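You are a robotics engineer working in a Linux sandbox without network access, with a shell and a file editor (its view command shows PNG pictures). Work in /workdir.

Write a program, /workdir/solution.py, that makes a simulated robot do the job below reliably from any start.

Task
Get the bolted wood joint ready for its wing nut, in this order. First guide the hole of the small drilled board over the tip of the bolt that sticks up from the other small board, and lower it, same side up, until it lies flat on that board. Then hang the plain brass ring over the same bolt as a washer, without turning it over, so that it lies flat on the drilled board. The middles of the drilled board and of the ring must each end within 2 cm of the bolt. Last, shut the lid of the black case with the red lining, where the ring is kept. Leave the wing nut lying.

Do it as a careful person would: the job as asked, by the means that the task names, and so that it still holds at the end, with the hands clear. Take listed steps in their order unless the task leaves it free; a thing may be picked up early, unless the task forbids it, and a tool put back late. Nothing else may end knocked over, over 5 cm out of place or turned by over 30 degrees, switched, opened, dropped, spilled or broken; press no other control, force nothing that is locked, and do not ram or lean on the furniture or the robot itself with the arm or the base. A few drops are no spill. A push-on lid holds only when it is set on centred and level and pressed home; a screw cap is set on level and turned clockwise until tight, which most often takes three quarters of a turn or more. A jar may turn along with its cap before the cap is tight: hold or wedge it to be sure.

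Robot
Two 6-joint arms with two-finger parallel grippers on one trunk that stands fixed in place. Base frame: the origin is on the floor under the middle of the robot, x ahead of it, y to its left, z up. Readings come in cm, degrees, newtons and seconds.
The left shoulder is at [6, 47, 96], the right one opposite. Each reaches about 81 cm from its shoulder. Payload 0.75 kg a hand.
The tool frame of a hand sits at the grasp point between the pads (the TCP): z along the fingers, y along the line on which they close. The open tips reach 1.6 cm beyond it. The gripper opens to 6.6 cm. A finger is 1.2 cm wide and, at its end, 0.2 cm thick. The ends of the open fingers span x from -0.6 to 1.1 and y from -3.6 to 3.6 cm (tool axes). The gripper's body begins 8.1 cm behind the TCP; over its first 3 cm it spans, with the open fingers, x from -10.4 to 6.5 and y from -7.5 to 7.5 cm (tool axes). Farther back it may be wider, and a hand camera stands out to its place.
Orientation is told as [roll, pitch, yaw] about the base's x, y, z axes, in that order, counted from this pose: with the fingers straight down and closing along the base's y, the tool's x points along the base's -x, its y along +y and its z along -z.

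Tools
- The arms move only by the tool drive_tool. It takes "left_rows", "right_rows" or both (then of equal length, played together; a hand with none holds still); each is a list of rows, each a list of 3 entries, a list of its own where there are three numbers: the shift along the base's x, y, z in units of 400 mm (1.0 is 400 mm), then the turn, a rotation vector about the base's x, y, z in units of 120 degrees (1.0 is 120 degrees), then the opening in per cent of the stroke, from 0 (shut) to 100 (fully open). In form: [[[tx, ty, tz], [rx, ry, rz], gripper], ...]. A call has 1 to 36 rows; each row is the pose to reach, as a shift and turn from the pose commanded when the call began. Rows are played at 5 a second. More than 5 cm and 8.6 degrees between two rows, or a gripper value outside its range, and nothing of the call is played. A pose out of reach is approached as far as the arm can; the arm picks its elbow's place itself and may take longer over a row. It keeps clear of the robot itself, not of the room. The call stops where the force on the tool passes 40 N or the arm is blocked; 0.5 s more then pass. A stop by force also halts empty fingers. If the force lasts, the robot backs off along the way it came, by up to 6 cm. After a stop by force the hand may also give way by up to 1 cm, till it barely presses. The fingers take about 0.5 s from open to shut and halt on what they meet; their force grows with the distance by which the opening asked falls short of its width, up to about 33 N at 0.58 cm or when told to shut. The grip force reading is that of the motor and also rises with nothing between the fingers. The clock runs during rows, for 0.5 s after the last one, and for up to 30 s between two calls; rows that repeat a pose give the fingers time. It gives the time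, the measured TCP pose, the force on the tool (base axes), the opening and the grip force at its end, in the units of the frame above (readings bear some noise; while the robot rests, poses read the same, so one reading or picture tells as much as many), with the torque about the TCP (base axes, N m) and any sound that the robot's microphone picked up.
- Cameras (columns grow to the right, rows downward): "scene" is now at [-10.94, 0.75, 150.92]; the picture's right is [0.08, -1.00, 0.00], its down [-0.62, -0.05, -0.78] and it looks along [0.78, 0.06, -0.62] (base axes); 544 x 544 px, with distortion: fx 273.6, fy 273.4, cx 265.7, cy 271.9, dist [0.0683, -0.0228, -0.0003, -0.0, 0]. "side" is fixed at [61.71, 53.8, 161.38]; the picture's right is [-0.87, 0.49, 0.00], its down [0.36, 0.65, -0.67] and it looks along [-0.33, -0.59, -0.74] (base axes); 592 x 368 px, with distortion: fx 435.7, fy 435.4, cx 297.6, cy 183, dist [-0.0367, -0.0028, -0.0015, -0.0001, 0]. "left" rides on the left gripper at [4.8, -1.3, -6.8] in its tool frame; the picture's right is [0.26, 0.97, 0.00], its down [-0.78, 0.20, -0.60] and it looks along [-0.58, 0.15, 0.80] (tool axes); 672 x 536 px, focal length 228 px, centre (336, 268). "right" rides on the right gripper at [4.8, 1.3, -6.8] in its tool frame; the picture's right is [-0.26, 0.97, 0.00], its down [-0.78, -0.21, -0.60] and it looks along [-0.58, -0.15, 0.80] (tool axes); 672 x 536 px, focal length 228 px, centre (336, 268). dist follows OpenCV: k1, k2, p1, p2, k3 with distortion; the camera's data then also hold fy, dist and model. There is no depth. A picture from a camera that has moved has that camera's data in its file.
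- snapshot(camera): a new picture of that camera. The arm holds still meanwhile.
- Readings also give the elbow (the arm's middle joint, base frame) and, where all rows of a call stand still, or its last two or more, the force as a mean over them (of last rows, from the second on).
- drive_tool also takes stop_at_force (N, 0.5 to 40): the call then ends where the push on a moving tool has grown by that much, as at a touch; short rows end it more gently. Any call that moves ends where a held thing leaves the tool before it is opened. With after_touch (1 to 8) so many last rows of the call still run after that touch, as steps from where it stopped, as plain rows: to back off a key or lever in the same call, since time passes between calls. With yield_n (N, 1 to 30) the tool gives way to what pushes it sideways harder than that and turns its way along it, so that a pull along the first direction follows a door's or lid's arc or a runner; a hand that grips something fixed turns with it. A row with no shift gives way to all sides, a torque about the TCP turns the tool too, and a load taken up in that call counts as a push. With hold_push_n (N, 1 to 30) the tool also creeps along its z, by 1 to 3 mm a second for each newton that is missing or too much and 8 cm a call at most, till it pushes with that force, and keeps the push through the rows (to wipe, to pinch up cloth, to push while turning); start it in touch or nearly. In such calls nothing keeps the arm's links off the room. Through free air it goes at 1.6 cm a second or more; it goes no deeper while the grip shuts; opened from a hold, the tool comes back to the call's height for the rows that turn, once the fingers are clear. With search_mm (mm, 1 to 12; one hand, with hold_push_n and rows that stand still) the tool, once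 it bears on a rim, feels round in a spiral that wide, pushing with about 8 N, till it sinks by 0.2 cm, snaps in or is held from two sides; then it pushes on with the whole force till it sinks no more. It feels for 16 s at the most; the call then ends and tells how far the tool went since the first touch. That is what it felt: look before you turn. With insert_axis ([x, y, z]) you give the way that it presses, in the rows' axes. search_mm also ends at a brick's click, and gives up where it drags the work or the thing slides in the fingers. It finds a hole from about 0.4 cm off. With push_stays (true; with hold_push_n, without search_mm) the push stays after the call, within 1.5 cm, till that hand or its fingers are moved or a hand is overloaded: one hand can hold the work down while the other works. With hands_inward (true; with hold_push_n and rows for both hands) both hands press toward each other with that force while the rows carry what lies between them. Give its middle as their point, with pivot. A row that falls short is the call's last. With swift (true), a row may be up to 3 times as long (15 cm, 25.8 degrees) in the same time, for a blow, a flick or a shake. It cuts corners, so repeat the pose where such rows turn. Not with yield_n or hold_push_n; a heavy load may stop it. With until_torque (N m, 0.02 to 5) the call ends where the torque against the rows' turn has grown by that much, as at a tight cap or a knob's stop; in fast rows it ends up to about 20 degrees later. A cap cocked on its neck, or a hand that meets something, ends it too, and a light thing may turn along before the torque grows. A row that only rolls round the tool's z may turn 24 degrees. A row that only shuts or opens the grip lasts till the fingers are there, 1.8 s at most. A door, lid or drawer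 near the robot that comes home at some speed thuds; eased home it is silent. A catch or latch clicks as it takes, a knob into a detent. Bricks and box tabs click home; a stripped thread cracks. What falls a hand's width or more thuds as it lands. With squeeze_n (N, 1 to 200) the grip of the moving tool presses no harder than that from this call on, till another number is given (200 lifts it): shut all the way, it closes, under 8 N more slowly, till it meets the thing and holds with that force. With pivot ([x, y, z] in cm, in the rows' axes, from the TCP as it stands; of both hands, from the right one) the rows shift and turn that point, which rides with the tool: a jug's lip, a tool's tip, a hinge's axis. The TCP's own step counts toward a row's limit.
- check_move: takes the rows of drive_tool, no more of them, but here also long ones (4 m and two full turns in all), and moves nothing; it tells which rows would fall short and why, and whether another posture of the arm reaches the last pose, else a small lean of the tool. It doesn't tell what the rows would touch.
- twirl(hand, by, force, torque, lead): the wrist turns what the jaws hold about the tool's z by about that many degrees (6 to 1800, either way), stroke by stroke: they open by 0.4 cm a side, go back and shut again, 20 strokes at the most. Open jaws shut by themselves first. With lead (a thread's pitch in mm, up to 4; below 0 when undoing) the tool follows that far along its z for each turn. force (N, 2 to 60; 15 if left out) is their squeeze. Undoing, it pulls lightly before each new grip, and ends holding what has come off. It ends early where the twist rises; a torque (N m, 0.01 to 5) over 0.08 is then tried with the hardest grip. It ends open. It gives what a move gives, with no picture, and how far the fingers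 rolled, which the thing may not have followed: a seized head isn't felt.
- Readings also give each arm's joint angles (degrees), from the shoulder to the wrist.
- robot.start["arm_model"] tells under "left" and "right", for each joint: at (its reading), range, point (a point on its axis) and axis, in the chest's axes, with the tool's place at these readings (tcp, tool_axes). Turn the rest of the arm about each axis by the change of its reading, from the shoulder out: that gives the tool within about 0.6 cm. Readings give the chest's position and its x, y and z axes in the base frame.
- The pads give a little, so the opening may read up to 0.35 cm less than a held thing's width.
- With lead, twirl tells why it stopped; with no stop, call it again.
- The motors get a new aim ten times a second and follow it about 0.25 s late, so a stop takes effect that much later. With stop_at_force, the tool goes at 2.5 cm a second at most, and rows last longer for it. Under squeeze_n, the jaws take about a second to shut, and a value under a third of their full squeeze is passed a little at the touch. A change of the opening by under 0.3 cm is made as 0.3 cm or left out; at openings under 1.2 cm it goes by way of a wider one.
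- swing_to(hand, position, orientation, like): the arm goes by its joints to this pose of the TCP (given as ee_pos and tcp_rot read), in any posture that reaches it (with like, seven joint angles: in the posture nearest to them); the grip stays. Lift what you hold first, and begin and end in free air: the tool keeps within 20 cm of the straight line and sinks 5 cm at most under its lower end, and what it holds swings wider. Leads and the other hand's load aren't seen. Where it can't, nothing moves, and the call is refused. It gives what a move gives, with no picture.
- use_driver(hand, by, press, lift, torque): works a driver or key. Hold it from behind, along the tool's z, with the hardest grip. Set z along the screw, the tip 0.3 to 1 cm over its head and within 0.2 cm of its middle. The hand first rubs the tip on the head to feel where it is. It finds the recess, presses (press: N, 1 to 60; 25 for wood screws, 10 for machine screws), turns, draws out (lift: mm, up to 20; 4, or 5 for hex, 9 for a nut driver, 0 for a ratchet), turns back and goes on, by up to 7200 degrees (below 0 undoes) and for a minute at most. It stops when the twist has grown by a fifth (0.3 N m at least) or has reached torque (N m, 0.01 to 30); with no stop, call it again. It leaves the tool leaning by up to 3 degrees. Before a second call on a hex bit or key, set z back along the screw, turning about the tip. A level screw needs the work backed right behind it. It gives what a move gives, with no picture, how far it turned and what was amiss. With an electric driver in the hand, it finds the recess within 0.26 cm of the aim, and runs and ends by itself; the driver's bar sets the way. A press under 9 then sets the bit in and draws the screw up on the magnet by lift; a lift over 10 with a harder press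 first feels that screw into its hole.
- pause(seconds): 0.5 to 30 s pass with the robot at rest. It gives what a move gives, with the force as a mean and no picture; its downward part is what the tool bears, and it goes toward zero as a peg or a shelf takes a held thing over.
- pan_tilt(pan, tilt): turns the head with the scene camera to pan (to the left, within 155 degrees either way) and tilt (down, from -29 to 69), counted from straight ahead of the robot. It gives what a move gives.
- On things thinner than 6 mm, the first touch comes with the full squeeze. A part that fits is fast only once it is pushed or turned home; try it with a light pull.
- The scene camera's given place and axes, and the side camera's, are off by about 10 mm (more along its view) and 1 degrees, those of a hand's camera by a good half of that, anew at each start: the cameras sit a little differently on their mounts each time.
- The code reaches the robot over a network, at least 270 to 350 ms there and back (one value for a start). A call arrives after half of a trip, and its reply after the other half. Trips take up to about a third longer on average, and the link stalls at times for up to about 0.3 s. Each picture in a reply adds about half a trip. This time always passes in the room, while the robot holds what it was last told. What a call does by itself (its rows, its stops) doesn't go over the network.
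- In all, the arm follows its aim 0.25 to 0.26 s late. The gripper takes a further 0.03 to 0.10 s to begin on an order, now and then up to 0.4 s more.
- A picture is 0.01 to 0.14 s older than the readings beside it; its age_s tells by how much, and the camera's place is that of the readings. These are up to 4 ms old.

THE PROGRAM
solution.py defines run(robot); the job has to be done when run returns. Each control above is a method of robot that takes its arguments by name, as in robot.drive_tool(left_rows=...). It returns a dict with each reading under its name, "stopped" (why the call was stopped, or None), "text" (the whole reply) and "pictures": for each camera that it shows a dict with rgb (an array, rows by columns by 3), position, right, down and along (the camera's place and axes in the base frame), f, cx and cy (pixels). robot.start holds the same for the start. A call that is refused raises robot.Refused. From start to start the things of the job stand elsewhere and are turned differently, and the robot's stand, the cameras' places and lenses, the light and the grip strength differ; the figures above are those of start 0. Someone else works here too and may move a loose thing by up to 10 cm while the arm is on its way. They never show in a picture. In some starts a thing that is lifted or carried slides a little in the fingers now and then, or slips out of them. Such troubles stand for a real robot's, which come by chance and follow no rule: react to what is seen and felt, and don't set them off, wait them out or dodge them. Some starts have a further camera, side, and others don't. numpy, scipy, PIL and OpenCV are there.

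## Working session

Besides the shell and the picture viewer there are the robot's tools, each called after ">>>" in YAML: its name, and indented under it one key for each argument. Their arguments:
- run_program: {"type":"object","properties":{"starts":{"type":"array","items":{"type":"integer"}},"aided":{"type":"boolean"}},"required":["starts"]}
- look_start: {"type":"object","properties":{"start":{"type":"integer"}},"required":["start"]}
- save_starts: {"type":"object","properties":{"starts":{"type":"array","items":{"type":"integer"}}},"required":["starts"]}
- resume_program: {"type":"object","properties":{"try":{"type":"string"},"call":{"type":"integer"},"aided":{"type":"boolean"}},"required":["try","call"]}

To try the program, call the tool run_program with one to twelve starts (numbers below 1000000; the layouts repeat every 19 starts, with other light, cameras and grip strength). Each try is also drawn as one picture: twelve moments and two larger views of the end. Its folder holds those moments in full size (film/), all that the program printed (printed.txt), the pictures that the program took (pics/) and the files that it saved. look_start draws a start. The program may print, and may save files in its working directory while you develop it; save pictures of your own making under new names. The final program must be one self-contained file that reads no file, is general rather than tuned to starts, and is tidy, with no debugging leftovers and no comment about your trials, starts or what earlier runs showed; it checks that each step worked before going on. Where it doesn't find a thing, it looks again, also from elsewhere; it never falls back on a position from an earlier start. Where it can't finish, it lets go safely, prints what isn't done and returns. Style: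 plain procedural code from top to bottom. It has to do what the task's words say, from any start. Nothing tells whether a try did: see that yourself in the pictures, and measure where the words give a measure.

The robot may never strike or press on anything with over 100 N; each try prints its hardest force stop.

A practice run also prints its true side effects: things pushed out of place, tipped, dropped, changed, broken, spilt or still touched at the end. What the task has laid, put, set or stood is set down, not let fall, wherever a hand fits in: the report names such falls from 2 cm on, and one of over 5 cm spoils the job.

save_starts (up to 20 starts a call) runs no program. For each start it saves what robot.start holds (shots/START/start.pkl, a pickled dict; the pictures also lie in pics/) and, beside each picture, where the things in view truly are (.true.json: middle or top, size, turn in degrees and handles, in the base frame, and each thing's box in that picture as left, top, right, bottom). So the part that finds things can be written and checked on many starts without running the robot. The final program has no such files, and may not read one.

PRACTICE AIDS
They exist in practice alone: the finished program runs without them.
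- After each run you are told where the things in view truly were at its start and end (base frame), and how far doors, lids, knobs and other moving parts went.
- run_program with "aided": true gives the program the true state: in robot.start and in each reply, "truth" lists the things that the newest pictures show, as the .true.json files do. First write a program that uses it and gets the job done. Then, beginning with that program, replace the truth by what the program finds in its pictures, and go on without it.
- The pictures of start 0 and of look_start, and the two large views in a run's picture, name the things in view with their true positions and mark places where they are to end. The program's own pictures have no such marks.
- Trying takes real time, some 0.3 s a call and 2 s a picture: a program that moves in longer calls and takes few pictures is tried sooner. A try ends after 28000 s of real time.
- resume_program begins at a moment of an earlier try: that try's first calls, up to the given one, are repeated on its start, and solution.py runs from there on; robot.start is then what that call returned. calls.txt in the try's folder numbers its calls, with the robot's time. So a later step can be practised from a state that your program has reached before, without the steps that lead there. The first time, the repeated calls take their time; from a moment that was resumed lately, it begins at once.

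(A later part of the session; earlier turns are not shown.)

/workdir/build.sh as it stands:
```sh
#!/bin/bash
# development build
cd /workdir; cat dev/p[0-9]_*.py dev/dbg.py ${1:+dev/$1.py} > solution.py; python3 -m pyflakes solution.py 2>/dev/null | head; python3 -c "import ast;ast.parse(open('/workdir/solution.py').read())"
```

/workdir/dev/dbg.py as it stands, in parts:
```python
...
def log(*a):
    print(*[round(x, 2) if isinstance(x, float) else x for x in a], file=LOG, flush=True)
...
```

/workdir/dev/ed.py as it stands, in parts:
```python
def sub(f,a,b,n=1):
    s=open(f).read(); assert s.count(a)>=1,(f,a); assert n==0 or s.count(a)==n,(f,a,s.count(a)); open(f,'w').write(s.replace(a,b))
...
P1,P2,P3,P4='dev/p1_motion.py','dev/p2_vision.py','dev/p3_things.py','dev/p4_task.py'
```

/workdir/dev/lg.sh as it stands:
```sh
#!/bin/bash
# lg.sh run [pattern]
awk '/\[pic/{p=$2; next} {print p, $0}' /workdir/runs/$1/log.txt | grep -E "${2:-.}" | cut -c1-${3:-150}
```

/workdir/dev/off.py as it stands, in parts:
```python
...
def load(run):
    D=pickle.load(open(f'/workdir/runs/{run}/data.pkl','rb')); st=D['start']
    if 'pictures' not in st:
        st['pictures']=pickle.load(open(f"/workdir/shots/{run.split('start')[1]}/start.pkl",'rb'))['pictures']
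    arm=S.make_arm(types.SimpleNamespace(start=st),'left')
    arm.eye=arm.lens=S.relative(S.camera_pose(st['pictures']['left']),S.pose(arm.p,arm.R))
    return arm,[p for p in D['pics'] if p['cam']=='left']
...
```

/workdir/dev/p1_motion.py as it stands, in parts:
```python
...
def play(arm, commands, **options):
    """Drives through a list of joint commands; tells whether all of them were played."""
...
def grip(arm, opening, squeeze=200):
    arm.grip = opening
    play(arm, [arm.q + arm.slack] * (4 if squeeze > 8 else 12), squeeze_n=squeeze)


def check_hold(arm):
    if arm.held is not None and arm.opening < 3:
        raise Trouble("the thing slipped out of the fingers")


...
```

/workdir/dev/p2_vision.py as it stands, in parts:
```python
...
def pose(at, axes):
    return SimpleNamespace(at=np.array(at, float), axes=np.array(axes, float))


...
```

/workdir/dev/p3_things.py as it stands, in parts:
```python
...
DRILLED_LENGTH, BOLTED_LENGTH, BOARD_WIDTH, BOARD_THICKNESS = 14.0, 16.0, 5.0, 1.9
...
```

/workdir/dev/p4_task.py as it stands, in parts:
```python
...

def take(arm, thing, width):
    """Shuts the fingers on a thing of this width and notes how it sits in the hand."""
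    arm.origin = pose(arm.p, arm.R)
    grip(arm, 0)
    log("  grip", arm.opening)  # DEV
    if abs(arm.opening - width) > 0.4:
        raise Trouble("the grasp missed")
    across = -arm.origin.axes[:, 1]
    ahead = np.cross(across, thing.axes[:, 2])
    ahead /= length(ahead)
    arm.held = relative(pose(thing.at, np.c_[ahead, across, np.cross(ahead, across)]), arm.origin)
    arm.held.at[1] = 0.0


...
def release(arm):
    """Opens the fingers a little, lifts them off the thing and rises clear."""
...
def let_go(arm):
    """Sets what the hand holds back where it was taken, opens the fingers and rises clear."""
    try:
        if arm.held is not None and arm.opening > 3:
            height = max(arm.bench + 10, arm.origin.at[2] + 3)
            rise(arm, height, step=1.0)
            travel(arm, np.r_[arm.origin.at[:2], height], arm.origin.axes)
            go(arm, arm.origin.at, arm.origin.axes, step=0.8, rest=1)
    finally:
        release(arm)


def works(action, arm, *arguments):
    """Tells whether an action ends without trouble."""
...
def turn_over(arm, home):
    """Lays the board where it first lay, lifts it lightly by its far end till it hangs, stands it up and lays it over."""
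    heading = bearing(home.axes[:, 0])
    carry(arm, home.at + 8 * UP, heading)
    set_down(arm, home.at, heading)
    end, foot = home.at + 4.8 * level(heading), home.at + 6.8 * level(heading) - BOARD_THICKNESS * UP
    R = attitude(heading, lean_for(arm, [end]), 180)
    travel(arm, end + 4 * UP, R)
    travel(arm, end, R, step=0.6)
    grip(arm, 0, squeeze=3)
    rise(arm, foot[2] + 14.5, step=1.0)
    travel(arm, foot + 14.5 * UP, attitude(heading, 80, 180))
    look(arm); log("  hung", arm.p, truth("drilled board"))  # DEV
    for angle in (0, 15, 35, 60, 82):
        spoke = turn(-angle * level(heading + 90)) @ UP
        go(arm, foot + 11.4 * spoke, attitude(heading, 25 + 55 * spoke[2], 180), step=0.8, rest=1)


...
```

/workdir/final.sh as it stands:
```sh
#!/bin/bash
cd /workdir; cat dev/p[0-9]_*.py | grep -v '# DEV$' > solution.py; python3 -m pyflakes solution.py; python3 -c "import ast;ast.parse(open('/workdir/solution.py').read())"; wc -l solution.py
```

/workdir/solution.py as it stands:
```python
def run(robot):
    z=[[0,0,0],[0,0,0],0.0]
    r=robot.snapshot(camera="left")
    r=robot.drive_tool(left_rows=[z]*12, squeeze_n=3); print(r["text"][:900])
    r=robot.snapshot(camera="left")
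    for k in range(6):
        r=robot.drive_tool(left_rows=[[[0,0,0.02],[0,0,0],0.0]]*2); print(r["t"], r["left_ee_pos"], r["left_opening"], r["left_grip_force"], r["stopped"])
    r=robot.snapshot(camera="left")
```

```bash
cd /workdir && cat dev/ed.py && python3 - <<'E'
import sys; sys.path.insert(0,'dev')
from ed import *
sub(P1, '''    play(arm, [arm.q + arm.slack] * (4 if squeeze > 8 else 12), squeeze_n=squeeze)''','''    play(arm, [arm.q + arm.slack] * 4, squeeze_n=squeeze)''')
sub(P4, '''def take(arm, thing, width):
    """Shuts the fingers on a thing of this width and notes how it sits in the hand."""
    arm.origin = pose(arm.p, arm.R)
    grip(arm, 0)
''','''def take(arm, thing, width, squeeze=200):
    """Shuts the fingers on a thing of this width and notes how it sits in the hand."""
    arm.origin = pose(arm.p, arm.R)
    for _ in range(6):
        grip(arm, 0, squeeze)
        if arm.opening < width + 0.1:
            break
''')
sub(P4, '''    grip(arm, 0, squeeze=3)
''','''    take(arm, home, BOARD_WIDTH, squeeze=3)
''')
sub(P4, '''step=0.8, rest=1)


def clear_heading''','''step=0.8, rest=1)
        check_hold(arm)
    release(arm)


def clear_heading''')
E
./build.sh exp10
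```

```text
def sub(f,a,b,n=1):
    s=open(f).read(); assert s.count(a)>=1,(f,a); assert n==0 or s.count(a)==n,(f,a,s.count(a)); open(f,'w').write(s.replace(a,b))
def between(f,a,b,new):
    s=open(f).read(); i=s.index(a); j=s.index(b,i+1); open(f,'w').write(s[:i]+new+s[j:])
P1,P2,P3,P4='dev/p1_motion.py','dev/p2_vision.py','dev/p3_things.py','dev/p4_task.py'
```

>>> run_program:
  starts: [7,11,6,15,16,17]
  aided: true

```text
start 7: the program ran to its end; ended at 125 s after 73 calls; force stops 0; side effects: none; picture: runs/026_start7/film.png
truly, at the start (base frame, cm): drilled board middle [39.6, 23.1, 80.9], turned -90.0 degrees; board with bolt middle [44.6, 13.0, 83.1], turned -173.0 degrees; brass ring middle [37.9, -10.3, 85.4], turned -90.0 degrees; red-lined case lid middle [52.7, -15.4, 92.2], turned to 104.0 degrees (shut 0.0, open 104.0); cleaner spray trigger middle [41.7, -30.1, 102.6], turned to -0.0 degrees (shut 0.0, open 22.0); weed control spray trigger middle [50.9, -29.5, 102.6], turned to -0.0 degrees (shut 0.0, open 22.0); cleaner spray bottle middle [39.3, -32.8, 93.5], turned -132.0 degrees; buffing pad middle [37.9, -10.3, 82.9], turned -90.0 degrees; weed control spray bottle middle [48.5, -32.2, 93.5], turned -132.0 degrees; red-lined case middle [42.0, -14.8, 82.5], turned -93.0 degrees; coiled black cable middle [43.8, -18.4, 81.6]; glue bottle cap middle [30.8, -48.3, 91.1], turned -150.0 degrees; glue bottle middle [30.8, -48.3, 86.2], turned -150.0 degrees; smoked plastic case lid middle [69.9, -12.1, 104.3], turned to -0.0 degrees (shut 0.0, open 100.0); smoked plastic case middle [70.0, -12.1, 101.0], turned -90.0 degrees; wing nut middle [57.0, 13.0, 81.0], turned -90.0 degrees
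truly, at the end (base frame, cm): drilled board middle [44.9, 12.8, 82.8], turned -106.0 degrees; board with bolt middle [44.8, 12.9, 83.1], turned -173.0 degrees; brass ring middle [37.9, -10.3, 85.4], turned -90.0 degrees; red-lined case lid middle [52.7, -15.4, 92.2], turned to 104.0 degrees (shut 0.0, open 104.0); wing nut middle [57.0, 13.0, 81.0], turned -90.0 degrees; small screwdriver middle [52.7, 31.2, 82.0], turned -2.0 degrees; pliers handle middle [48.7, 33.6, 80.4], turned to 0.0 degrees (shut 0.0, open 30.0); cleaner spray trigger middle [41.7, -30.1, 102.6], turned to -0.0 degrees (shut 0.0, open 22.0); pliers middle [48.5, 35.5, 80.4], turned -12.0 degrees; bent chrome tube middle [57.6, 30.3, 81.1], turned -106.0 degrees; buffing pad middle [37.9, -10.3, 82.9], turned -90.0 degrees; red-lined case middle [42.0, -14.8, 82.5], turned -93.0 degrees; glue bottle cap middle [30.8, -48.3, 91.1], turned -150.0 degrees; weed control spray trigger middle [50.9, -29.5, 102.6], turned to -0.0 degrees (shut 0.0, open 22.0); cleaner spray bottle middle [39.3, -32.8, 93.5], turned -132.0 degrees; coiled black cable middle [43.8, -18.4, 81.6]
truly, parts that move: red-lined case lid turns from 0 (shut) to 104 (open) degrees: 104 at the start, 104 to 104 on the way, 104 at the end; cleaner spray trigger turns from 0 (shut) to 22 (open) degrees: -0 at the start, -0 to -0 on the way, -0 at the end; weed control spray trigger turns from 0 (shut) to 22 (open) degrees: -0 at the start, -0 to -0 on the way, -0 at the end; smoked plastic case lid turns from 0 (shut) to 100 (open) degrees: -0 at the start, -0 to -0 on the way, -0 at the end; pliers handle turns from 0 (shut) to 30 (open) degrees: 0 at the start, 0 to 0 on the way, 0 at the end; oilstone box lid turns from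 0 (shut) to 108 (open) degrees: 108 at the start, 108 to 108 on the way, 108 at the end
mount_board: the grasp missed
check_board: the drilled board is not on the bolt

start 11: the program ran to its end; ended at 207 s after 121 calls; force stops 2, the hardest at 54 N; side effects: none; picture: runs/026_start11/film.png
truly, at the start (base frame, cm): drilled board middle [38.6, 25.2, 80.9], turned -90.0 degrees; board with bolt middle [41.0, 10.3, 83.1], turned 103.0 degrees; brass ring middle [37.9, -10.3, 85.4], turned -90.0 degrees; red-lined case lid middle [52.7, -15.4, 92.2], turned to 104.0 degrees (shut 0.0, open 104.0); cleaner spray trigger middle [41.7, -30.1, 102.6], turned to -0.0 degrees (shut 0.0, open 22.0); weed control spray trigger middle [50.9, -29.5, 102.6], turned to -0.0 degrees (shut 0.0, open 22.0); cleaner spray bottle middle [39.3, -32.8, 93.5], turned -132.0 degrees; buffing pad middle [37.9, -10.3, 82.9], turned -90.0 degrees; weed control spray bottle middle [48.5, -32.2, 93.5], turned -132.0 degrees; red-lined case middle [42.0, -14.8, 82.5], turned -93.0 degrees; coiled black cable middle [43.8, -18.4, 81.6]; glue bottle cap middle [30.8, -48.3, 91.1], turned -150.0 degrees; glue bottle middle [30.8, -48.3, 86.2], turned -150.0 degrees; smoked plastic case lid middle [69.9, -12.1, 104.3], turned to -0.0 degrees (shut 0.0, open 100.0); putty tin middle [41.3, -53.5, 90.8], turned -150.0 degrees; smoked plastic case middle [70.0, -12.1, 101.0], turned -90.0 degrees
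truly, at the end (base frame, cm): drilled board middle [41.1, 10.2, 82.8], turned -109.0 degrees; board with bolt middle [41.0, 10.2, 83.1], turned 103.0 degrees; brass ring middle [37.9, -10.3, 85.4], turned -90.0 degrees; red-lined case lid middle [52.7, -15.4, 92.2], turned to 104.0 degrees (shut 0.0, open 104.0); wing nut middle [57.0, 13.0, 81.0], turned -90.0 degrees; cleaner spray trigger middle [41.7, -30.1, 102.6], turned to -0.0 degrees (shut 0.0, open 22.0); buffing pad middle [37.9, -10.3, 82.9], turned -90.0 degrees; small screwdriver middle [52.7, 31.2, 82.0], turned -2.0 degrees; pliers handle middle [48.7, 33.6, 80.4], turned to 0.0 degrees (shut 0.0, open 30.0); pliers middle [48.5, 35.5, 80.4], turned -12.0 degrees; bent chrome tube middle [57.6, 30.3, 81.1], turned -106.0 degrees; red-lined case middle [42.0, -14.8, 82.5], turned -93.0 degrees; weed control spray trigger middle [50.9, -29.5, 102.6], turned to -0.0 degrees (shut 0.0, open 22.0); glue bottle cap middle [30.8, -48.3, 91.1], turned -150.0 degrees; cleaner spray bottle middle [39.3, -32.8, 93.5], turned -132.0 degrees; coiled black cable middle [43.8, -18.4, 81.6]
truly, parts that move: red-lined case lid turns from 0 (shut) to 104 (open) degrees: 104 at the start, 104 to 104 on the way, 104 at the end; cleaner spray trigger turns from 0 (shut) to 22 (open) degrees: -0 at the start, -0 to -0 on the way, -0 at the end; weed control spray trigger turns from 0 (shut) to 22 (open) degrees: -0 at the start, -0 to -0 on the way, -0 at the end; smoked plastic case lid turns from 0 (shut) to 100 (open) degrees: -0 at the start, -0 to -0 on the way, -0 at the end; pliers handle turns from 0 (shut) to 30 (open) degrees: 0 at the start, 0 to 0 on the way, 0 at the end; oilstone box lid turns from 0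 (shut) to 108 (open) degrees: 108 at the start, 108 to 108 on the way, 108 at the end
mount_board: the drilled board had fallen on its other face
check_board: the drilled board is not on the bolt
mount_board: the drilled board had fallen on its other face
check_board: the drilled board is not on the bolt

start 6: the program ran to its end; ended at 205 s after 114 calls; force stops 0; side effects: none; picture: runs/026_start6/film.png
truly, at the start (base frame, cm): drilled board middle [39.9, 20.4, 80.9], turned -90.0 degrees; board with bolt middle [44.6, 5.7, 83.1], turned -80.0 degrees; brass ring middle [37.9, -15.3, 85.4], turned -90.0 degrees; red-lined case lid middle [52.7, -20.4, 92.2], turned to 104.0 degrees (shut 0.0, open 104.0); cleaner spray trigger middle [41.7, -35.1, 102.6], turned to -0.0 degrees (shut 0.0, open 22.0); weed control spray trigger middle [50.9, -34.5, 102.6], turned to -0.0 degrees (shut 0.0, open 22.0); cleaner spray bottle middle [39.3, -37.8, 93.5], turned -132.0 degrees; buffing pad middle [37.9, -15.3, 82.9], turned -90.0 degrees; red-lined case middle [42.0, -19.8, 82.5], turned -93.0 degrees; weed control spray bottle middle [48.5, -37.2, 93.5], turned -132.0 degrees; coiled black cable middle [43.8, -23.4, 81.6]; glue bottle cap middle [30.8, -53.3, 91.1], turned -150.0 degrees; wing nut middle [57.0, 8.0, 81.0], turned -90.0 degrees; small screwdriver middle [52.7, 26.2, 82.0], turned -2.0 degrees; pliers handle middle [48.7, 28.6, 80.4], turned to 0.0 degrees (shut 0.0, open 30.0); pliers middle [48.5, 30.5, 80.4], turned -12.0 degrees
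truly, at the end (base frame, cm): drilled board middle [44.7, 5.8, 82.8], turned -111.0 degrees; board with bolt middle [44.6, 5.8, 83.1], turned -80.0 degrees; brass ring middle [37.9, -15.3, 85.4], turned -90.0 degrees; red-lined case lid middle [52.7, -20.4, 92.2], turned to 104.0 degrees (shut 0.0, open 104.0); wing nut middle [57.0, 8.0, 81.0], turned -90.0 degrees; small screwdriver middle [52.7, 26.2, 82.0], turned -2.0 degrees; buffing pad middle [37.9, -15.3, 82.9], turned -90.0 degrees; pliers handle middle [48.7, 28.6, 80.4], turned to 0.0 degrees (shut 0.0, open 30.0); cleaner spray trigger middle [41.7, -35.1, 102.6], turned to -0.0 degrees (shut 0.0, open 22.0); bent chrome tube middle [57.6, 25.3, 81.1], turned -106.0 degrees; pliers middle [48.5, 30.5, 80.4], turned -12.0 degrees; red-lined case middle [42.0, -19.8, 82.5], turned -93.0 degrees; coiled black cable middle [43.8, -23.4, 81.6]; weed control spray trigger middle [50.9, -34.5, 102.6], turned to -0.0 degrees (shut 0.0, open 22.0); cleaner spray bottle middle [39.3, -37.8, 93.5], turned -132.0 degrees; glue bottle cap middle [30.8, -53.3, 91.1], turned -150.0 degrees
truly, parts that move: red-lined case lid turns from 0 (shut) to 104 (open) degrees: 104 at the start, 104 to 104 on the way, 104 at the end; cleaner spray trigger turns from 0 (shut) to 22 (open) degrees: -0 at the start, -0 to -0 on the way, -0 at the end; weed control spray trigger turns from 0 (shut) to 22 (open) degrees: -0 at the start, -0 to -0 on the way, -0 at the end; pliers handle turns from 0 (shut) to 30 (open) degrees: 0 at the start, 0 to 0 on the way, 0 at the end; oilstone box lid turns from 0 (shut) to 108 (open) degrees: 108 at the start, 108 to 108 on the way, 108 at the end; parts organiser lid turns from 0 (shut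) to 92 (open) degrees: -0 at the start, -0 to -0 on the way, -0 at the end
mount_board: the drilled board had fallen on its other face
check_board: the drilled board is not on the bolt
mount_board: the drilled board had fallen on its other face
check_board: the drilled board is not on the bolt

start 15: the program ran to its end; ended at 218 s after 118 calls; force stops 0; side effects: none; picture: runs/026_start15/film.png
truly, at the start (base frame, cm): drilled board middle [53.3, 19.4, 80.9], turned -90.0 degrees; board with bolt middle [41.2, 5.6, 83.1], turned 93.0 degrees; brass ring middle [37.9, -10.3, 85.4], turned -90.0 degrees; red-lined case lid middle [52.7, -15.4, 92.2], turned to 104.0 degrees (shut 0.0, open 104.0); cleaner spray trigger middle [41.7, -30.1, 102.6], turned to -0.0 degrees (shut 0.0, open 22.0); weed control spray trigger middle [50.9, -29.5, 102.6], turned to -0.0 degrees (shut 0.0, open 22.0); cleaner spray bottle middle [39.3, -32.8, 93.5], turned -132.0 degrees; buffing pad middle [37.9, -10.3, 82.9], turned -90.0 degrees; weed control spray bottle middle [48.5, -32.2, 93.5], turned -132.0 degrees; red-lined case middle [42.0, -14.8, 82.5], turned -93.0 degrees; coiled black cable middle [43.8, -18.4, 81.6]; glue bottle cap middle [30.8, -48.3, 91.1], turned -150.0 degrees; smoked plastic case lid middle [69.9, -12.1, 104.3], turned to -0.0 degrees (shut 0.0, open 100.0); glue bottle middle [30.8, -48.3, 86.2], turned -150.0 degrees; smoked plastic case middle [70.0, -12.1, 101.0], turned -90.0 degrees; 50 mm bolt middle [59.9, -16.6, 80.9], turned -75.0 degrees
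truly, at the end (base frame, cm): drilled board middle [41.4, 5.6, 82.8], turned -114.0 degrees; board with bolt middle [41.3, 5.7, 83.1], turned 94.0 degrees; brass ring middle [37.9, -10.3, 85.4], turned -90.0 degrees; red-lined case lid middle [52.7, -15.4, 92.2], turned to 104.0 degrees (shut 0.0, open 104.0); buffing pad middle [37.9, -10.3, 82.9], turned -90.0 degrees; wing nut middle [57.0, 12.7, 81.0], turned -92.0 degrees; cleaner spray trigger middle [41.7, -30.1, 102.6], turned to -0.0 degrees (shut 0.0, open 22.0); 30 mm bolt middle [59.6, 3.0, 80.9], turned -75.0 degrees; red-lined case middle [42.0, -14.8, 82.5], turned -93.0 degrees; small screwdriver middle [52.7, 31.2, 82.0], turned -2.0 degrees; 40 mm bolt middle [59.7, -6.8, 80.9], turned -75.0 degrees; 30 mm bolt middle [63.3, 3.1, 80.9], turned -115.0 degrees; coiled black cable middle [43.8, -18.4, 81.6]; pliers handle middle [48.7, 33.6, 80.4], turned to 0.0 degrees (shut 0.0, open 30.0); bent chrome tube middle [57.6, 30.3, 81.1], turned -106.0 degrees; 40 mm bolt middle [63.1, -6.7, 80.9], turned -115.0 degrees
truly, parts that move: red-lined case lid turns from 0 (shut) to 104 (open) degrees: 104 at the start, 104 to 104 on the way, 104 at the end; cleaner spray trigger turns from 0 (shut) to 22 (open) degrees: -0 at the start, -0 to -0 on the way, -0 at the end; weed control spray trigger turns from 0 (shut) to 22 (open) degrees: -0 at the start, -0 to -0 on the way, -0 at the end; smoked plastic case lid turns from 0 (shut) to 100 (open) degrees: -0 at the start, -0 to -0 on the way, -0 at the end; pliers handle turns from 0 (shut) to 30 (open) degrees: 0 at the start, 0 to 0 on the way, 0 at the end; oilstone box lid turns from 0 (shut) to 108 (open) degrees: 108 at the start, 108 to 108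 on the way, 108 at the end
mount_board: the drilled board had fallen on its other face
check_board: the drilled board is not on the bolt
mount_board: the drilled board had fallen on its other face
check_board: the drilled board is not on the bolt

start 16: the program ran to its end; ended at 118 s after 71 calls; force stops 0; side effects: none; picture: runs/026_start16/film.png
truly, at the start (base frame, cm): drilled board middle [41.4, 18.5, 80.9], turned -90.0 degrees; board with bolt middle [42.4, 2.9, 83.1], turned 176.0 degrees; brass ring middle [37.9, -10.3, 85.4], turned -90.0 degrees; red-lined case lid middle [52.7, -15.4, 92.2], turned to 104.0 degrees (shut 0.0, open 104.0); cleaner spray trigger middle [41.7, -30.1, 102.6], turned to -0.0 degrees (shut 0.0, open 22.0); weed control spray trigger middle [50.9, -29.5, 102.6], turned to -0.0 degrees (shut 0.0, open 22.0); cleaner spray bottle middle [39.3, -32.8, 93.5], turned -132.0 degrees; buffing pad middle [37.9, -10.3, 82.9], turned -90.0 degrees; weed control spray bottle middle [48.5, -32.2, 93.5], turned -132.0 degrees; red-lined case middle [42.0, -14.8, 82.5], turned -93.0 degrees; coiled black cable middle [43.8, -18.4, 81.6]; glue bottle cap middle [30.8, -48.3, 91.1], turned -150.0 degrees; glue bottle middle [30.8, -48.3, 86.2], turned -150.0 degrees; putty tin middle [41.3, -53.5, 90.8], turned -150.0 degrees; steel rod middle [45.3, -56.2, 97.2], turned 2.0 degrees; small screwdriver middle [52.7, 31.2, 82.0], turned -2.0 degrees
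truly, at the end (base frame, cm): drilled board middle [42.8, 2.7, 82.8], turned -104.0 degrees; board with bolt middle [42.7, 2.8, 83.1], turned 176.0 degrees; brass ring middle [37.9, -10.3, 85.4], turned -90.0 degrees; red-lined case lid middle [52.7, -15.4, 92.2], turned to 104.0 degrees (shut 0.0, open 104.0); buffing pad middle [37.9, -10.3, 82.9], turned -90.0 degrees; red-lined case middle [42.0, -14.8, 82.5], turned -93.0 degrees; wing nut middle [57.0, 13.0, 81.0], turned -90.0 degrees; cleaner spray trigger middle [41.7, -30.1, 102.6], turned to -0.0 degrees (shut 0.0, open 22.0); coiled black cable middle [43.8, -18.4, 81.6]; small screwdriver middle [52.7, 31.2, 82.0], turned -2.0 degrees; glue bottle cap middle [30.8, -48.3, 91.1], turned -150.0 degrees; pliers handle middle [48.7, 33.6, 80.4], turned to 0.0 degrees (shut 0.0, open 30.0); weed control spray trigger middle [50.9, -29.5, 102.6], turned to -0.0 degrees (shut 0.0, open 22.0); cleaner spray bottle middle [39.3, -32.8, 93.5], turned -132.0 degrees; pliers middle [48.5, 35.5, 80.4], turned -12.0 degrees; parts organiser lid middle [70.3, -11.8, 87.8], turned to -0.0 degrees (shut 0.0, open 92.0)
truly, parts that move: red-lined case lid turns from 0 (shut) to 104 (open) degrees: 104 at the start, 104 to 104 on the way, 104 at the end; cleaner spray trigger turns from 0 (shut) to 22 (open) degrees: -0 at the start, -0 to -0 on the way, -0 at the end; weed control spray trigger turns from 0 (shut) to 22 (open) degrees: -0 at the start, -0 to -0 on the way, -0 at the end; pliers handle turns from 0 (shut) to 30 (open) degrees: 0 at the start, 0 to 0 on the way, 0 at the end; parts organiser lid turns from 0 (shut) to 92 (open) degrees: -0 at the start, -0 to -0 on the way, -0 at the end
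mount_board: the grasp missed
check_board: the drilled board is not on the bolt

start 17: the program ran to its end; ended at 220 s after 122 calls; force stops 0; side effects: none; picture: runs/026_start17/film.png
truly, at the start (base frame, cm): drilled board middle [45.7, 23.2, 80.9], turned -90.0 degrees; board with bolt middle [51.9, 5.9, 83.1], turned -123.0 degrees; brass ring middle [42.9, -10.3, 85.4], turned -90.0 degrees; red-lined case lid middle [57.7, -15.4, 92.2], turned to 104.0 degrees (shut 0.0, open 104.0); cleaner spray trigger middle [46.7, -30.1, 102.6], turned to -0.0 degrees (shut 0.0, open 22.0); cleaner spray bottle middle [44.3, -32.8, 93.5], turned -132.0 degrees; weed control spray trigger middle [55.9, -29.5, 102.6], turned to -0.0 degrees (shut 0.0, open 22.0); buffing pad middle [42.9, -10.3, 82.9], turned -90.0 degrees; weed control spray bottle middle [53.5, -32.2, 93.5], turned -132.0 degrees; red-lined case middle [47.0, -14.8, 82.5], turned -93.0 degrees; coiled black cable middle [48.8, -18.4, 81.6]; glue bottle cap middle [35.8, -48.3, 91.1], turned -150.0 degrees; glue bottle middle [35.8, -48.3, 86.2], turned -150.0 degrees; putty tin middle [46.3, -53.5, 90.8], turned -150.0 degrees; steel rod middle [50.3, -56.2, 97.2], turned 2.0 degrees; small screwdriver middle [57.7, 31.2, 82.0], turned -2.0 degrees
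truly, at the end (base frame, cm): drilled board middle [52.1, 6.0, 82.8], turned -121.0 degrees; board with bolt middle [52.0, 6.1, 83.1], turned -123.0 degrees; brass ring middle [42.9, -10.3, 85.4], turned -90.0 degrees; red-lined case lid middle [57.7, -15.4, 92.2], turned to 104.0 degrees (shut 0.0, open 104.0); wing nut middle [62.0, 13.0, 81.0], turned -90.0 degrees; buffing pad middle [42.9, -10.3, 82.9], turned -90.0 degrees; red-lined case middle [47.0, -14.8, 82.5], turned -93.0 degrees; small screwdriver middle [57.7, 31.2, 82.0], turned -2.0 degrees; coiled black cable middle [48.8, -18.4, 81.6]; cleaner spray trigger middle [46.7, -30.1, 102.6], turned to -0.0 degrees (shut 0.0, open 22.0); bent chrome tube middle [62.6, 30.3, 81.1], turned -106.0 degrees; pliers handle middle [53.7, 33.6, 80.4], turned to 0.0 degrees (shut 0.0, open 30.0); pliers middle [53.5, 35.5, 80.4], turned -12.0 degrees; glue bottle cap middle [35.8, -48.3, 91.1], turned -150.0 degrees; parts organiser lid middle [75.3, -11.8, 87.8], turned to -0.0 degrees (shut 0.0, open 92.0); smoked plastic case middle [75.0, -12.1, 101.0], turned -90.0 degrees
truly, parts that move: red-lined case lid turns from 0 (shut) to 104 (open) degrees: 104 at the start, 104 to 104 on the way, 104 at the end; cleaner spray trigger turns from 0 (shut) to 22 (open) degrees: -0 at the start, -0 to -0 on the way, -0 at the end; weed control spray trigger turns from 0 (shut) to 22 (open) degrees: -0 at the start, -0 to -0 on the way, -0 at the end; pliers handle turns from 0 (shut) to 30 (open) degrees: 0 at the start, 0 to 0 on the way, 0 at the end; oilstone box lid turns from 0 (shut) to 108 (open) degrees: 108 at the start, 108 to 108 on the way, 108 at the end; parts organiser lid turns from 0 (shut) to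 92 (open) degrees: -0 at the start, -0 to -0 on the way, -0 at the end; smoked plastic case lid turns from 0 (shut) to 100 (open) degrees: -0 at the start, -0 to -0 on the way, -0 at the end
mount_board: the drilled board had fallen on its other face
check_board: the drilled board is not on the bolt
mount_board: the drilled board had fallen on its other face
check_board: the drilled board is not on the bolt
```

```bash
cd /workdir && for s in 7 16 11 6 15 17; do echo == $s; dev/lg.sh 026_start$s "grip" 100; done; sed -n 33,44p runs/026_start7/calls.txt; python3 - <<'E'
import pickle,numpy as np
np.set_printoptions(precision=2,suppress=True,linewidth=200)
d=pickle.load(open(f'/workdir/runs/026_start11/data.pkl','rb'))
for m in d['moves']:
    if not m[8]: print(m[9],m[10])
E
sed -n 36,60p runs/026_start11/calls.txt | tr '\n' ';'
```

```text
== 7
8   grip 4.95
10   grip 5.58
17   grip 4.95
== 16
8   grip 4.96
10   grip 5.42
17   grip 4.96
== 11
9   grip 4.94
11   grip 4.98
19   grip 4.94
21   grip 4.98
29   grip 4.94
== 6
8   grip 4.95
10   grip 4.98
18   grip 4.95
20   grip 4.98
28   grip 4.95
== 15
8   grip 4.96
10   grip 5.0
18   grip 4.96
20   grip 5.0
28   grip 4.96
== 17
8   grip 4.96
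10   grip 5.0
18   grip 4.96
20   grip 5.04
28   grip 4.96
33 65.7 s drive_tool
34 67.3 s drive_tool
35 69.0 s drive_tool
36 70.8 s drive_tool
37 72.5 s drive_tool
38 74.2 s drive_tool
39 74.5 s snapshot
40 76.5 s drive_tool
41 78.6 s drive_tool
42 81.0 s drive_tool
43 81.4 s snapshot
44 82.2 s snapshot
36 66.3 s drive_tool;37 69.8 s drive_tool;38 70.1 s snapshot;39 72.1 s drive_tool;40 74.0 s drive_tool;41 76.3 s drive_tool;42 79.5 s drive_tool;43 83.0 s drive_tool;44 84.0 s drive_tool;45 86.0 s drive_tool;46 88.5 s drive_tool;47 88.9 s snapshot;48 90.7 s drive_tool;49 92.8 s drive_tool;50 94.0 s drive_tool;51 94.4 s snapshot;52 95.2 s snapshot;53 97.3 s drive_tool;54 97.6 s snapshot;55 99.6 s drive_tool;56 99.9 s snapshot;57 102.0 s drive_tool;58 102.4 s snapshot;59 104.3 s drive_tool;60 104.6 s snapshot;
```

```bash
cd /workdir && python3 - <<'E'
import sys; sys.path.insert(0,'dev')
from ed import *
sub(P4, '''    for _ in range(6):
        grip(arm, 0, squeeze)
''','''    for more in range(6):
        grip(arm, 0, min(squeeze + more, 200))
        log("  squeeze", squeeze + more, arm.opening, arm.reply["left_grip_force"])  # DEV
''')
sub(P4,'(0, 15, 35, 60, 82)','(0, 15, 35, 60, 79)')
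E
./build.sh exp10
```

```text
(no output)
```

>>> run_program:
  starts: [7,11,16]
  aided: true

```text
start 7: the program ran to its end; ended at 229 s after 126 calls; force stops 0; side effects: none; picture: runs/027_start7/film.png
truly, at the start (base frame, cm): drilled board middle [39.6, 23.1, 80.9], turned -90.0 degrees; board with bolt middle [44.6, 13.0, 83.1], turned -173.0 degrees; brass ring middle [37.9, -10.3, 85.4], turned -90.0 degrees; red-lined case lid middle [52.7, -15.4, 92.2], turned to 104.0 degrees (shut 0.0, open 104.0); cleaner spray trigger middle [41.7, -30.1, 102.6], turned to -0.0 degrees (shut 0.0, open 22.0); weed control spray trigger middle [50.9, -29.5, 102.6], turned to -0.0 degrees (shut 0.0, open 22.0); cleaner spray bottle middle [39.3, -32.8, 93.5], turned -132.0 degrees; buffing pad middle [37.9, -10.3, 82.9], turned -90.0 degrees; weed control spray bottle middle [48.5, -32.2, 93.5], turned -132.0 degrees; red-lined case middle [42.0, -14.8, 82.5], turned -93.0 degrees; coiled black cable middle [43.8, -18.4, 81.6]; glue bottle cap middle [30.8, -48.3, 91.1], turned -150.0 degrees; glue bottle middle [30.8, -48.3, 86.2], turned -150.0 degrees; smoked plastic case lid middle [69.9, -12.1, 104.3], turned to -0.0 degrees (shut 0.0, open 100.0); smoked plastic case middle [70.0, -12.1, 101.0], turned -90.0 degrees; wing nut middle [57.0, 13.0, 81.0], turned -90.0 degrees
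truly, at the end (base frame, cm): drilled board middle [44.9, 12.5, 82.8], turned -105.0 degrees; board with bolt middle [44.8, 12.6, 83.1], turned -175.0 degrees; brass ring middle [37.9, -10.3, 85.4], turned -90.0 degrees; red-lined case lid middle [52.7, -15.4, 92.2], turned to 104.0 degrees (shut 0.0, open 104.0); wing nut middle [57.0, 13.0, 81.0], turned -90.0 degrees; small screwdriver middle [52.7, 31.2, 82.0], turned -2.0 degrees; cleaner spray trigger middle [41.7, -30.1, 102.6], turned to -0.0 degrees (shut 0.0, open 22.0); pliers handle middle [48.7, 33.6, 80.4], turned to 0.0 degrees (shut 0.0, open 30.0); bent chrome tube middle [57.6, 30.3, 81.1], turned -106.0 degrees; pliers middle [48.5, 35.5, 80.4], turned -12.0 degrees; buffing pad middle [37.9, -10.3, 82.9], turned -90.0 degrees; red-lined case middle [42.0, -14.8, 82.5], turned -93.0 degrees; glue bottle cap middle [30.8, -48.3, 91.1], turned -150.0 degrees; weed control spray trigger middle [50.9, -29.5, 102.6], turned to -0.0 degrees (shut 0.0, open 22.0); cleaner spray bottle middle [39.3, -32.8, 93.5], turned -132.0 degrees; coiled black cable middle [43.8, -18.4, 81.6]
truly, parts that move: red-lined case lid turns from 0 (shut) to 104 (open) degrees: 104 at the start, 104 to 104 on the way, 104 at the end; cleaner spray trigger turns from 0 (shut) to 22 (open) degrees: -0 at the start, -0 to -0 on the way, -0 at the end; weed control spray trigger turns from 0 (shut) to 22 (open) degrees: -0 at the start, -0 to -0 on the way, -0 at the end; smoked plastic case lid turns from 0 (shut) to 100 (open) degrees: -0 at the start, -0 to -0 on the way, -0 at the end; pliers handle turns from 0 (shut) to 30 (open) degrees: 0 at the start, 0 to 0 on the way, 0 at the end; oilstone box lid turns from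 0 (shut) to 108 (open) degrees: 108 at the start, 108 to 108 on the way, 108 at the end
mount_board: the drilled board had fallen on its other face
check_board: the drilled board is not on the bolt
mount_board: the drilled board had fallen on its other face
check_board: the drilled board is not on the bolt

start 11: the program ran to its end; ended at 213 s after 126 calls; force stops 1, the hardest at 47 N; side effects: none; picture: runs/027_start11/film.png
truly, at the start (base frame, cm): drilled board middle [38.6, 25.2, 80.9], turned -90.0 degrees; board with bolt middle [41.0, 10.3, 83.1], turned 103.0 degrees; brass ring middle [37.9, -10.3, 85.4], turned -90.0 degrees; red-lined case lid middle [52.7, -15.4, 92.2], turned to 104.0 degrees (shut 0.0, open 104.0); cleaner spray trigger middle [41.7, -30.1, 102.6], turned to -0.0 degrees (shut 0.0, open 22.0); weed control spray trigger middle [50.9, -29.5, 102.6], turned to -0.0 degrees (shut 0.0, open 22.0); cleaner spray bottle middle [39.3, -32.8, 93.5], turned -132.0 degrees; buffing pad middle [37.9, -10.3, 82.9], turned -90.0 degrees; weed control spray bottle middle [48.5, -32.2, 93.5], turned -132.0 degrees; red-lined case middle [42.0, -14.8, 82.5], turned -93.0 degrees; coiled black cable middle [43.8, -18.4, 81.6]; glue bottle cap middle [30.8, -48.3, 91.1], turned -150.0 degrees; glue bottle middle [30.8, -48.3, 86.2], turned -150.0 degrees; smoked plastic case lid middle [69.9, -12.1, 104.3], turned to -0.0 degrees (shut 0.0, open 100.0); putty tin middle [41.3, -53.5, 90.8], turned -150.0 degrees; smoked plastic case middle [70.0, -12.1, 101.0], turned -90.0 degrees
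truly, at the end (base frame, cm): drilled board middle [41.3, 10.3, 82.8], turned -110.0 degrees; board with bolt middle [41.2, 10.3, 83.1], turned 103.0 degrees; brass ring middle [37.9, -10.3, 85.4], turned -90.0 degrees; red-lined case lid middle [52.7, -15.4, 92.2], turned to 104.0 degrees (shut 0.0, open 104.0); wing nut middle [57.0, 13.0, 81.0], turned -90.0 degrees; cleaner spray trigger middle [41.7, -30.1, 102.6], turned to -0.0 degrees (shut 0.0, open 22.0); buffing pad middle [37.9, -10.3, 82.9], turned -90.0 degrees; small screwdriver middle [52.7, 31.2, 82.0], turned -2.0 degrees; pliers handle middle [48.7, 33.6, 80.4], turned to 0.0 degrees (shut 0.0, open 30.0); pliers middle [48.5, 35.5, 80.4], turned -12.0 degrees; bent chrome tube middle [57.6, 30.3, 81.1], turned -106.0 degrees; red-lined case middle [42.0, -14.8, 82.5], turned -93.0 degrees; weed control spray trigger middle [50.9, -29.5, 102.6], turned to -0.0 degrees (shut 0.0, open 22.0); glue bottle cap middle [30.8, -48.3, 91.1], turned -150.0 degrees; cleaner spray bottle middle [39.3, -32.8, 93.5], turned -132.0 degrees; coiled black cable middle [43.8, -18.4, 81.6]
truly, parts that move: red-lined case lid turns from 0 (shut) to 104 (open) degrees: 104 at the start, 104 to 104 on the way, 104 at the end; cleaner spray trigger turns from 0 (shut) to 22 (open) degrees: -0 at the start, -0 to -0 on the way, -0 at the end; weed control spray trigger turns from 0 (shut) to 22 (open) degrees: -0 at the start, -0 to -0 on the way, -0 at the end; smoked plastic case lid turns from 0 (shut) to 100 (open) degrees: -0 at the start, -0 to -0 on the way, -0 at the end; pliers handle turns from 0 (shut) to 30 (open) degrees: 0 at the start, 0 to 0 on the way, 0 at the end; oilstone box lid turns from 0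 (shut) to 108 (open) degrees: 108 at the start, 108 to 108 on the way, 108 at the end
mount_board: the drilled board had fallen on its other face
check_board: the drilled board is not on the bolt
mount_board: the drilled board had fallen on its other face
check_board: the drilled board is not on the bolt

start 16: the program ran to its end; ended at 221 s after 129 calls; force stops 0; side effects: none; picture: runs/027_start16/film.png
truly, at the start (base frame, cm): drilled board middle [41.4, 18.5, 80.9], turned -90.0 degrees; board with bolt middle [42.4, 2.9, 83.1], turned 176.0 degrees; brass ring middle [37.9, -10.3, 85.4], turned -90.0 degrees; red-lined case lid middle [52.7, -15.4, 92.2], turned to 104.0 degrees (shut 0.0, open 104.0); cleaner spray trigger middle [41.7, -30.1, 102.6], turned to -0.0 degrees (shut 0.0, open 22.0); weed control spray trigger middle [50.9, -29.5, 102.6], turned to -0.0 degrees (shut 0.0, open 22.0); cleaner spray bottle middle [39.3, -32.8, 93.5], turned -132.0 degrees; buffing pad middle [37.9, -10.3, 82.9], turned -90.0 degrees; weed control spray bottle middle [48.5, -32.2, 93.5], turned -132.0 degrees; red-lined case middle [42.0, -14.8, 82.5], turned -93.0 degrees; coiled black cable middle [43.8, -18.4, 81.6]; glue bottle cap middle [30.8, -48.3, 91.1], turned -150.0 degrees; glue bottle middle [30.8, -48.3, 86.2], turned -150.0 degrees; putty tin middle [41.3, -53.5, 90.8], turned -150.0 degrees; steel rod middle [45.3, -56.2, 97.2], turned 2.0 degrees; small screwdriver middle [52.7, 31.2, 82.0], turned -2.0 degrees
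truly, at the end (base frame, cm): drilled board middle [42.7, 3.0, 82.8], turned -105.0 degrees; board with bolt middle [42.7, 3.0, 83.1], turned 176.0 degrees; brass ring middle [37.9, -10.3, 85.4], turned -90.0 degrees; red-lined case lid middle [52.7, -15.4, 92.2], turned to 104.0 degrees (shut 0.0, open 104.0); buffing pad middle [37.9, -10.3, 82.9], turned -90.0 degrees; red-lined case middle [42.0, -14.8, 82.5], turned -93.0 degrees; wing nut middle [57.0, 13.0, 81.0], turned -90.0 degrees; cleaner spray trigger middle [41.7, -30.1, 102.6], turned to -0.0 degrees (shut 0.0, open 22.0); coiled black cable middle [43.8, -18.4, 81.6]; small screwdriver middle [52.7, 31.2, 82.0], turned -2.0 degrees; glue bottle cap middle [30.8, -48.3, 91.1], turned -150.0 degrees; pliers handle middle [48.7, 33.6, 80.4], turned to 0.0 degrees (shut 0.0, open 30.0); weed control spray trigger middle [50.9, -29.5, 102.6], turned to -0.0 degrees (shut 0.0, open 22.0); cleaner spray bottle middle [39.3, -32.8, 93.5], turned -132.0 degrees; pliers middle [48.5, 35.5, 80.4], turned -12.0 degrees; parts organiser lid middle [70.3, -11.8, 87.8], turned to -0.0 degrees (shut 0.0, open 92.0)
truly, parts that move: red-lined case lid turns from 0 (shut) to 104 (open) degrees: 104 at the start, 104 to 104 on the way, 104 at the end; cleaner spray trigger turns from 0 (shut) to 22 (open) degrees: -0 at the start, -0 to -0 on the way, -0 at the end; weed control spray trigger turns from 0 (shut) to 22 (open) degrees: -0 at the start, -0 to -0 on the way, -0 at the end; pliers handle turns from 0 (shut) to 30 (open) degrees: 0 at the start, 0 to 0 on the way, 0 at the end; oilstone box lid turns from 0 (shut) to 108 (open) degrees: 108 at the start, 108 to 108 on the way, 108 at the end; parts organiser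 lid turns from 0 (shut) to 92 (open) degrees: -0 at the start, -0 to -0 on the way, -0 at the end
mount_board: the drilled board had fallen on its other face
check_board: the drilled board is not on the bolt
mount_board: the drilled board had fallen on its other face
check_board: the drilled board is not on the bolt
```

```bash
cd /workdir && for s in 7 16 11; do echo == $s; dev/lg.sh 027_start$s "squeeze|hung|face" 170; done
```

```text
== 7
10   squeeze 200 4.95 28.7
12   squeeze 3 5.28 3.1
12   squeeze 4 5.28 2.6
12   squeeze 5 5.0 3.5
13   hung [52.02 19.96 94.24] {'name': 'drilled board', 'centre': [56.8, 18.8, 90.8], 'size': [5.0, 14.0, 1.9], 'yaw': -91.0, 'tilt': 129, 'foot_top_z': [84.7, 96.9]}
14 TROUBLE mount_board the drilled board had fallen on its other face 108.1 [40.87 19.87 93.79] 6.58  {'name': 'drilled board', 'centre': [47.5, 19.7, 80.9], 'size': [5.0
20   squeeze 200 4.95 28.7
21   face 0.22
22   squeeze 3 5.0 3.5
23   hung [51.97 19.97 94.21] {'name': 'drilled board', 'centre': [55.2, 18.8, 89.8], 'size': [5.0, 14.0, 1.9], 'yaw': -90.0, 'tilt': 72, 'foot_top_z': [82.9, 96.8]}
24 TROUBLE mount_board the drilled board had fallen on its other face 179.8 [40.92 19.87 93.88] 6.6  {'name': 'drilled board', 'centre': [47.4, 19.8, 80.9], 'size': [5.0,
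30   squeeze 200 4.95 29.2
31   face 0.98
== 16
8   squeeze 200 4.96 24.7
10   squeeze 3 5.74 2.0
10   squeeze 4 4.98 4.9
11   hung [46.4  16.85 93.83] {'name': 'drilled board', 'centre': [50.1, 18.2, 90.0], 'size': [5.0, 14.0, 1.9], 'yaw': -87.0, 'tilt': 101, 'foot_top_z': [82.9, 97.0]}
12 TROUBLE mount_board the drilled board had fallen on its other face 89.3 [35.1  17.14 93.49] 6.58  {'name': 'drilled board', 'centre': [50.1, 18.2, 90.0], 'size': [5.0,
18   squeeze 200 4.96 24.7
19   face 0.22
20   squeeze 3 5.65 1.9
20   squeeze 4 4.99 5.4
21   hung [46.41 16.8  93.96] {'name': 'drilled board', 'centre': [50.8, 18.1, 90.3], 'size': [5.0, 14.0, 1.9], 'yaw': -87.0, 'tilt': 72, 'foot_top_z': [83.4, 97.3]}
22 TROUBLE mount_board the drilled board had fallen on its other face 161.6 [35.16 17.05 93.61] 6.58  {'name': 'drilled board', 'centre': [42.7, 18.9, 80.9], 'size': [5.0
29   squeeze 200 4.96 24.9
30   face 0.97
== 11
8   squeeze 200 4.94 29.2
10   squeeze 3 5.0 1.5
11   hung [45.44 24.19 94.29] {'name': 'drilled board', 'centre': [48.1, 25.8, 88.4], 'size': [5.0, 14.0, 1.9], 'yaw': -90.0, 'tilt': 99, 'foot_top_z': [81.3, 95.5]}
12 TROUBLE mount_board the drilled board had fallen on its other face 84.8 [34.04 24.39 93.88] 6.6  {'name': 'drilled board', 'centre': [39.3, 25.5, 80.9], 'size': [5.0, 
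18   squeeze 200 4.94 28.5
19   face 0.21
20   squeeze 3 4.98 3.5
21   hung [45.5  24.18 94.27] {'name': 'drilled board', 'centre': [49.9, 25.8, 89.3], 'size': [5.0, 14.0, 1.9], 'yaw': -91.0, 'tilt': 60, 'foot_top_z': [82.7, 95.9]}
22 TROUBLE mount_board the drilled board had fallen on its other face 153.2 [34.14 24.43 93.84] 6.6  {'name': 'drilled board', 'centre': [40.7, 25.6, 80.9], 'size': [5.0,
28   squeeze 200 4.94 28.6
29   face 0.91
```

```bash
cd /workdir && python3 - <<'E'
import pickle,numpy as np
np.set_printoptions(precision=2,suppress=True,linewidth=200)
d=pickle.load(open(f'/workdir/runs/027_start11/data.pkl','rb'))
mv={round(m[10],1):m for m in d['moves']}
prev=0
for l in open('/workdir/runs/027_start11/calls.txt'):
    n,t,_,k=l.split()[:4]; t=float(t)
    m=mv.get(round(t,1))
    if 45<t<165 and k=='drive_tool': print(n,t,round(t-prev,1), (m[9],m[6],m[8]) if m else '--')
    prev=t
E
```

```text
27 47.1 2.1 --
28 49.2 2.1 ('rise', 5, True)
29 51.6 2.4 ('rise', 7, True)
30 53.6 2.0 ('turn_over', 5, True)
31 55.9 2.3 ('turn_over', 6, True)
32 58.6 2.7 --
33 62.2 3.6 ('rise', 13, True)
34 65.7 3.5 ('turn_over', 12, True)
36 68.1 2.0 ('mount_board', 4, True)
37 69.9 1.8 ('mount_board', 4, True)
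38 72.2 2.3 ('mount_board', 6, True)
39 75.5 3.3 ('mount_board', 11, True)
40 78.5 3.0 ('mount_board', 10, True)
41 80.3 1.8 --
42 82.4 2.1 ('rise', 5, True)
43 84.8 2.4 ('rise', 7, True)
45 86.9 1.8 --
46 89.0 2.1 ('rise', 5, True)
47 90.3 1.3 ('rise', 1, True)
50 93.5 2.0 ('close_in', 4, True)
52 95.8 1.9 ('close_in', 3, True)
54 98.3 2.1 ('close_in', 4, True)
56 100.5 1.9 ('close_in', 3, True)
58 102.9 2.1 --
60 105.7 2.4 ('rise', 6, True)
61 107.0 1.3 ('carry', 1, True)
62 112.4 5.4 ('set_down', 22, True)
64 114.0 1.3 --
65 116.0 2.0 ('rise', 5, True)
66 118.4 2.4 ('rise', 7, True)
67 120.5 2.1 ('turn_over', 5, True)
68 121.7 1.2 ('turn_over', 1, True)
69 124.1 2.4 ('turn_over', 7, True)
70 127.0 2.9 --
71 130.6 3.6 ('rise', 13, True)
72 134.1 3.5 ('turn_over', 12, True)
74 136.4 2.0 ('mount_board', 4, True)
75 138.2 1.8 ('mount_board', 4, True)
76 140.5 2.3 ('mount_board', 6, True)
77 143.8 3.3 ('mount_board', 11, True)
78 146.8 3.0 ('mount_board', 10, True)
79 148.7 1.9 --
80 150.7 2.0 ('rise', 5, True)
81 153.2 2.5 ('rise', 7, True)
83 155.4 1.8 --
84 157.4 2.0 ('rise', 5, True)
85 158.7 1.3 ('rise', 1, True)
88 162.2 2.3 ('close_in', 5, True)
90 164.4 1.9 ('close_in', 3, True)
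```

```bash
cd /workdir && ./final.sh && python3 - <<'E'
import ast,re
src=open('/workdir/solution.py').read()
t=ast.parse(src)
names=[n.name for n in t.body if isinstance(n,(ast.FunctionDef,ast.ClassDef))]
for n in t.body:
    if isinstance(n,ast.Assign):
        for x in ast.walk(n.targets[0]):
            if isinstance(x,ast.Name): names.append(x.id)
    if isinstance(n,(ast.Import,ast.ImportFrom)):
        names+= [a.asname or a.name for a in n.names]
for n in names:
    if len(re.findall(r'\b'+n+r'\b',src))<2: print('unused',n)
import builtins
for f in ast.walk(t):
    if isinstance(f,ast.FunctionDef):
        st={x.id for x in ast.walk(f) if isinstance(x,ast.Name) and isinstance(x.ctx,ast.Store)}|{a.arg for g in ast.walk(f) if isinstance(g,(ast.FunctionDef,ast.Lambda)) for a in g.args.args+([g.args.vararg] if g.args.vararg else [])+([g.args.kwarg] if g.args.kwarg else [])}
        ld={x.id for x in ast.walk(f) if isinstance(x,ast.Name) and isinstance(x.ctx,ast.Load)}
        u=st-ld-{'_'}
        if u: print(f.name,'unused locals',u)
E
grep -n -E "log\(|DEV|truth|dev_" solution.py | grep -v np.log
```

```text
1154 solution.py
unused run
python3.13: No module named pyflakes
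```

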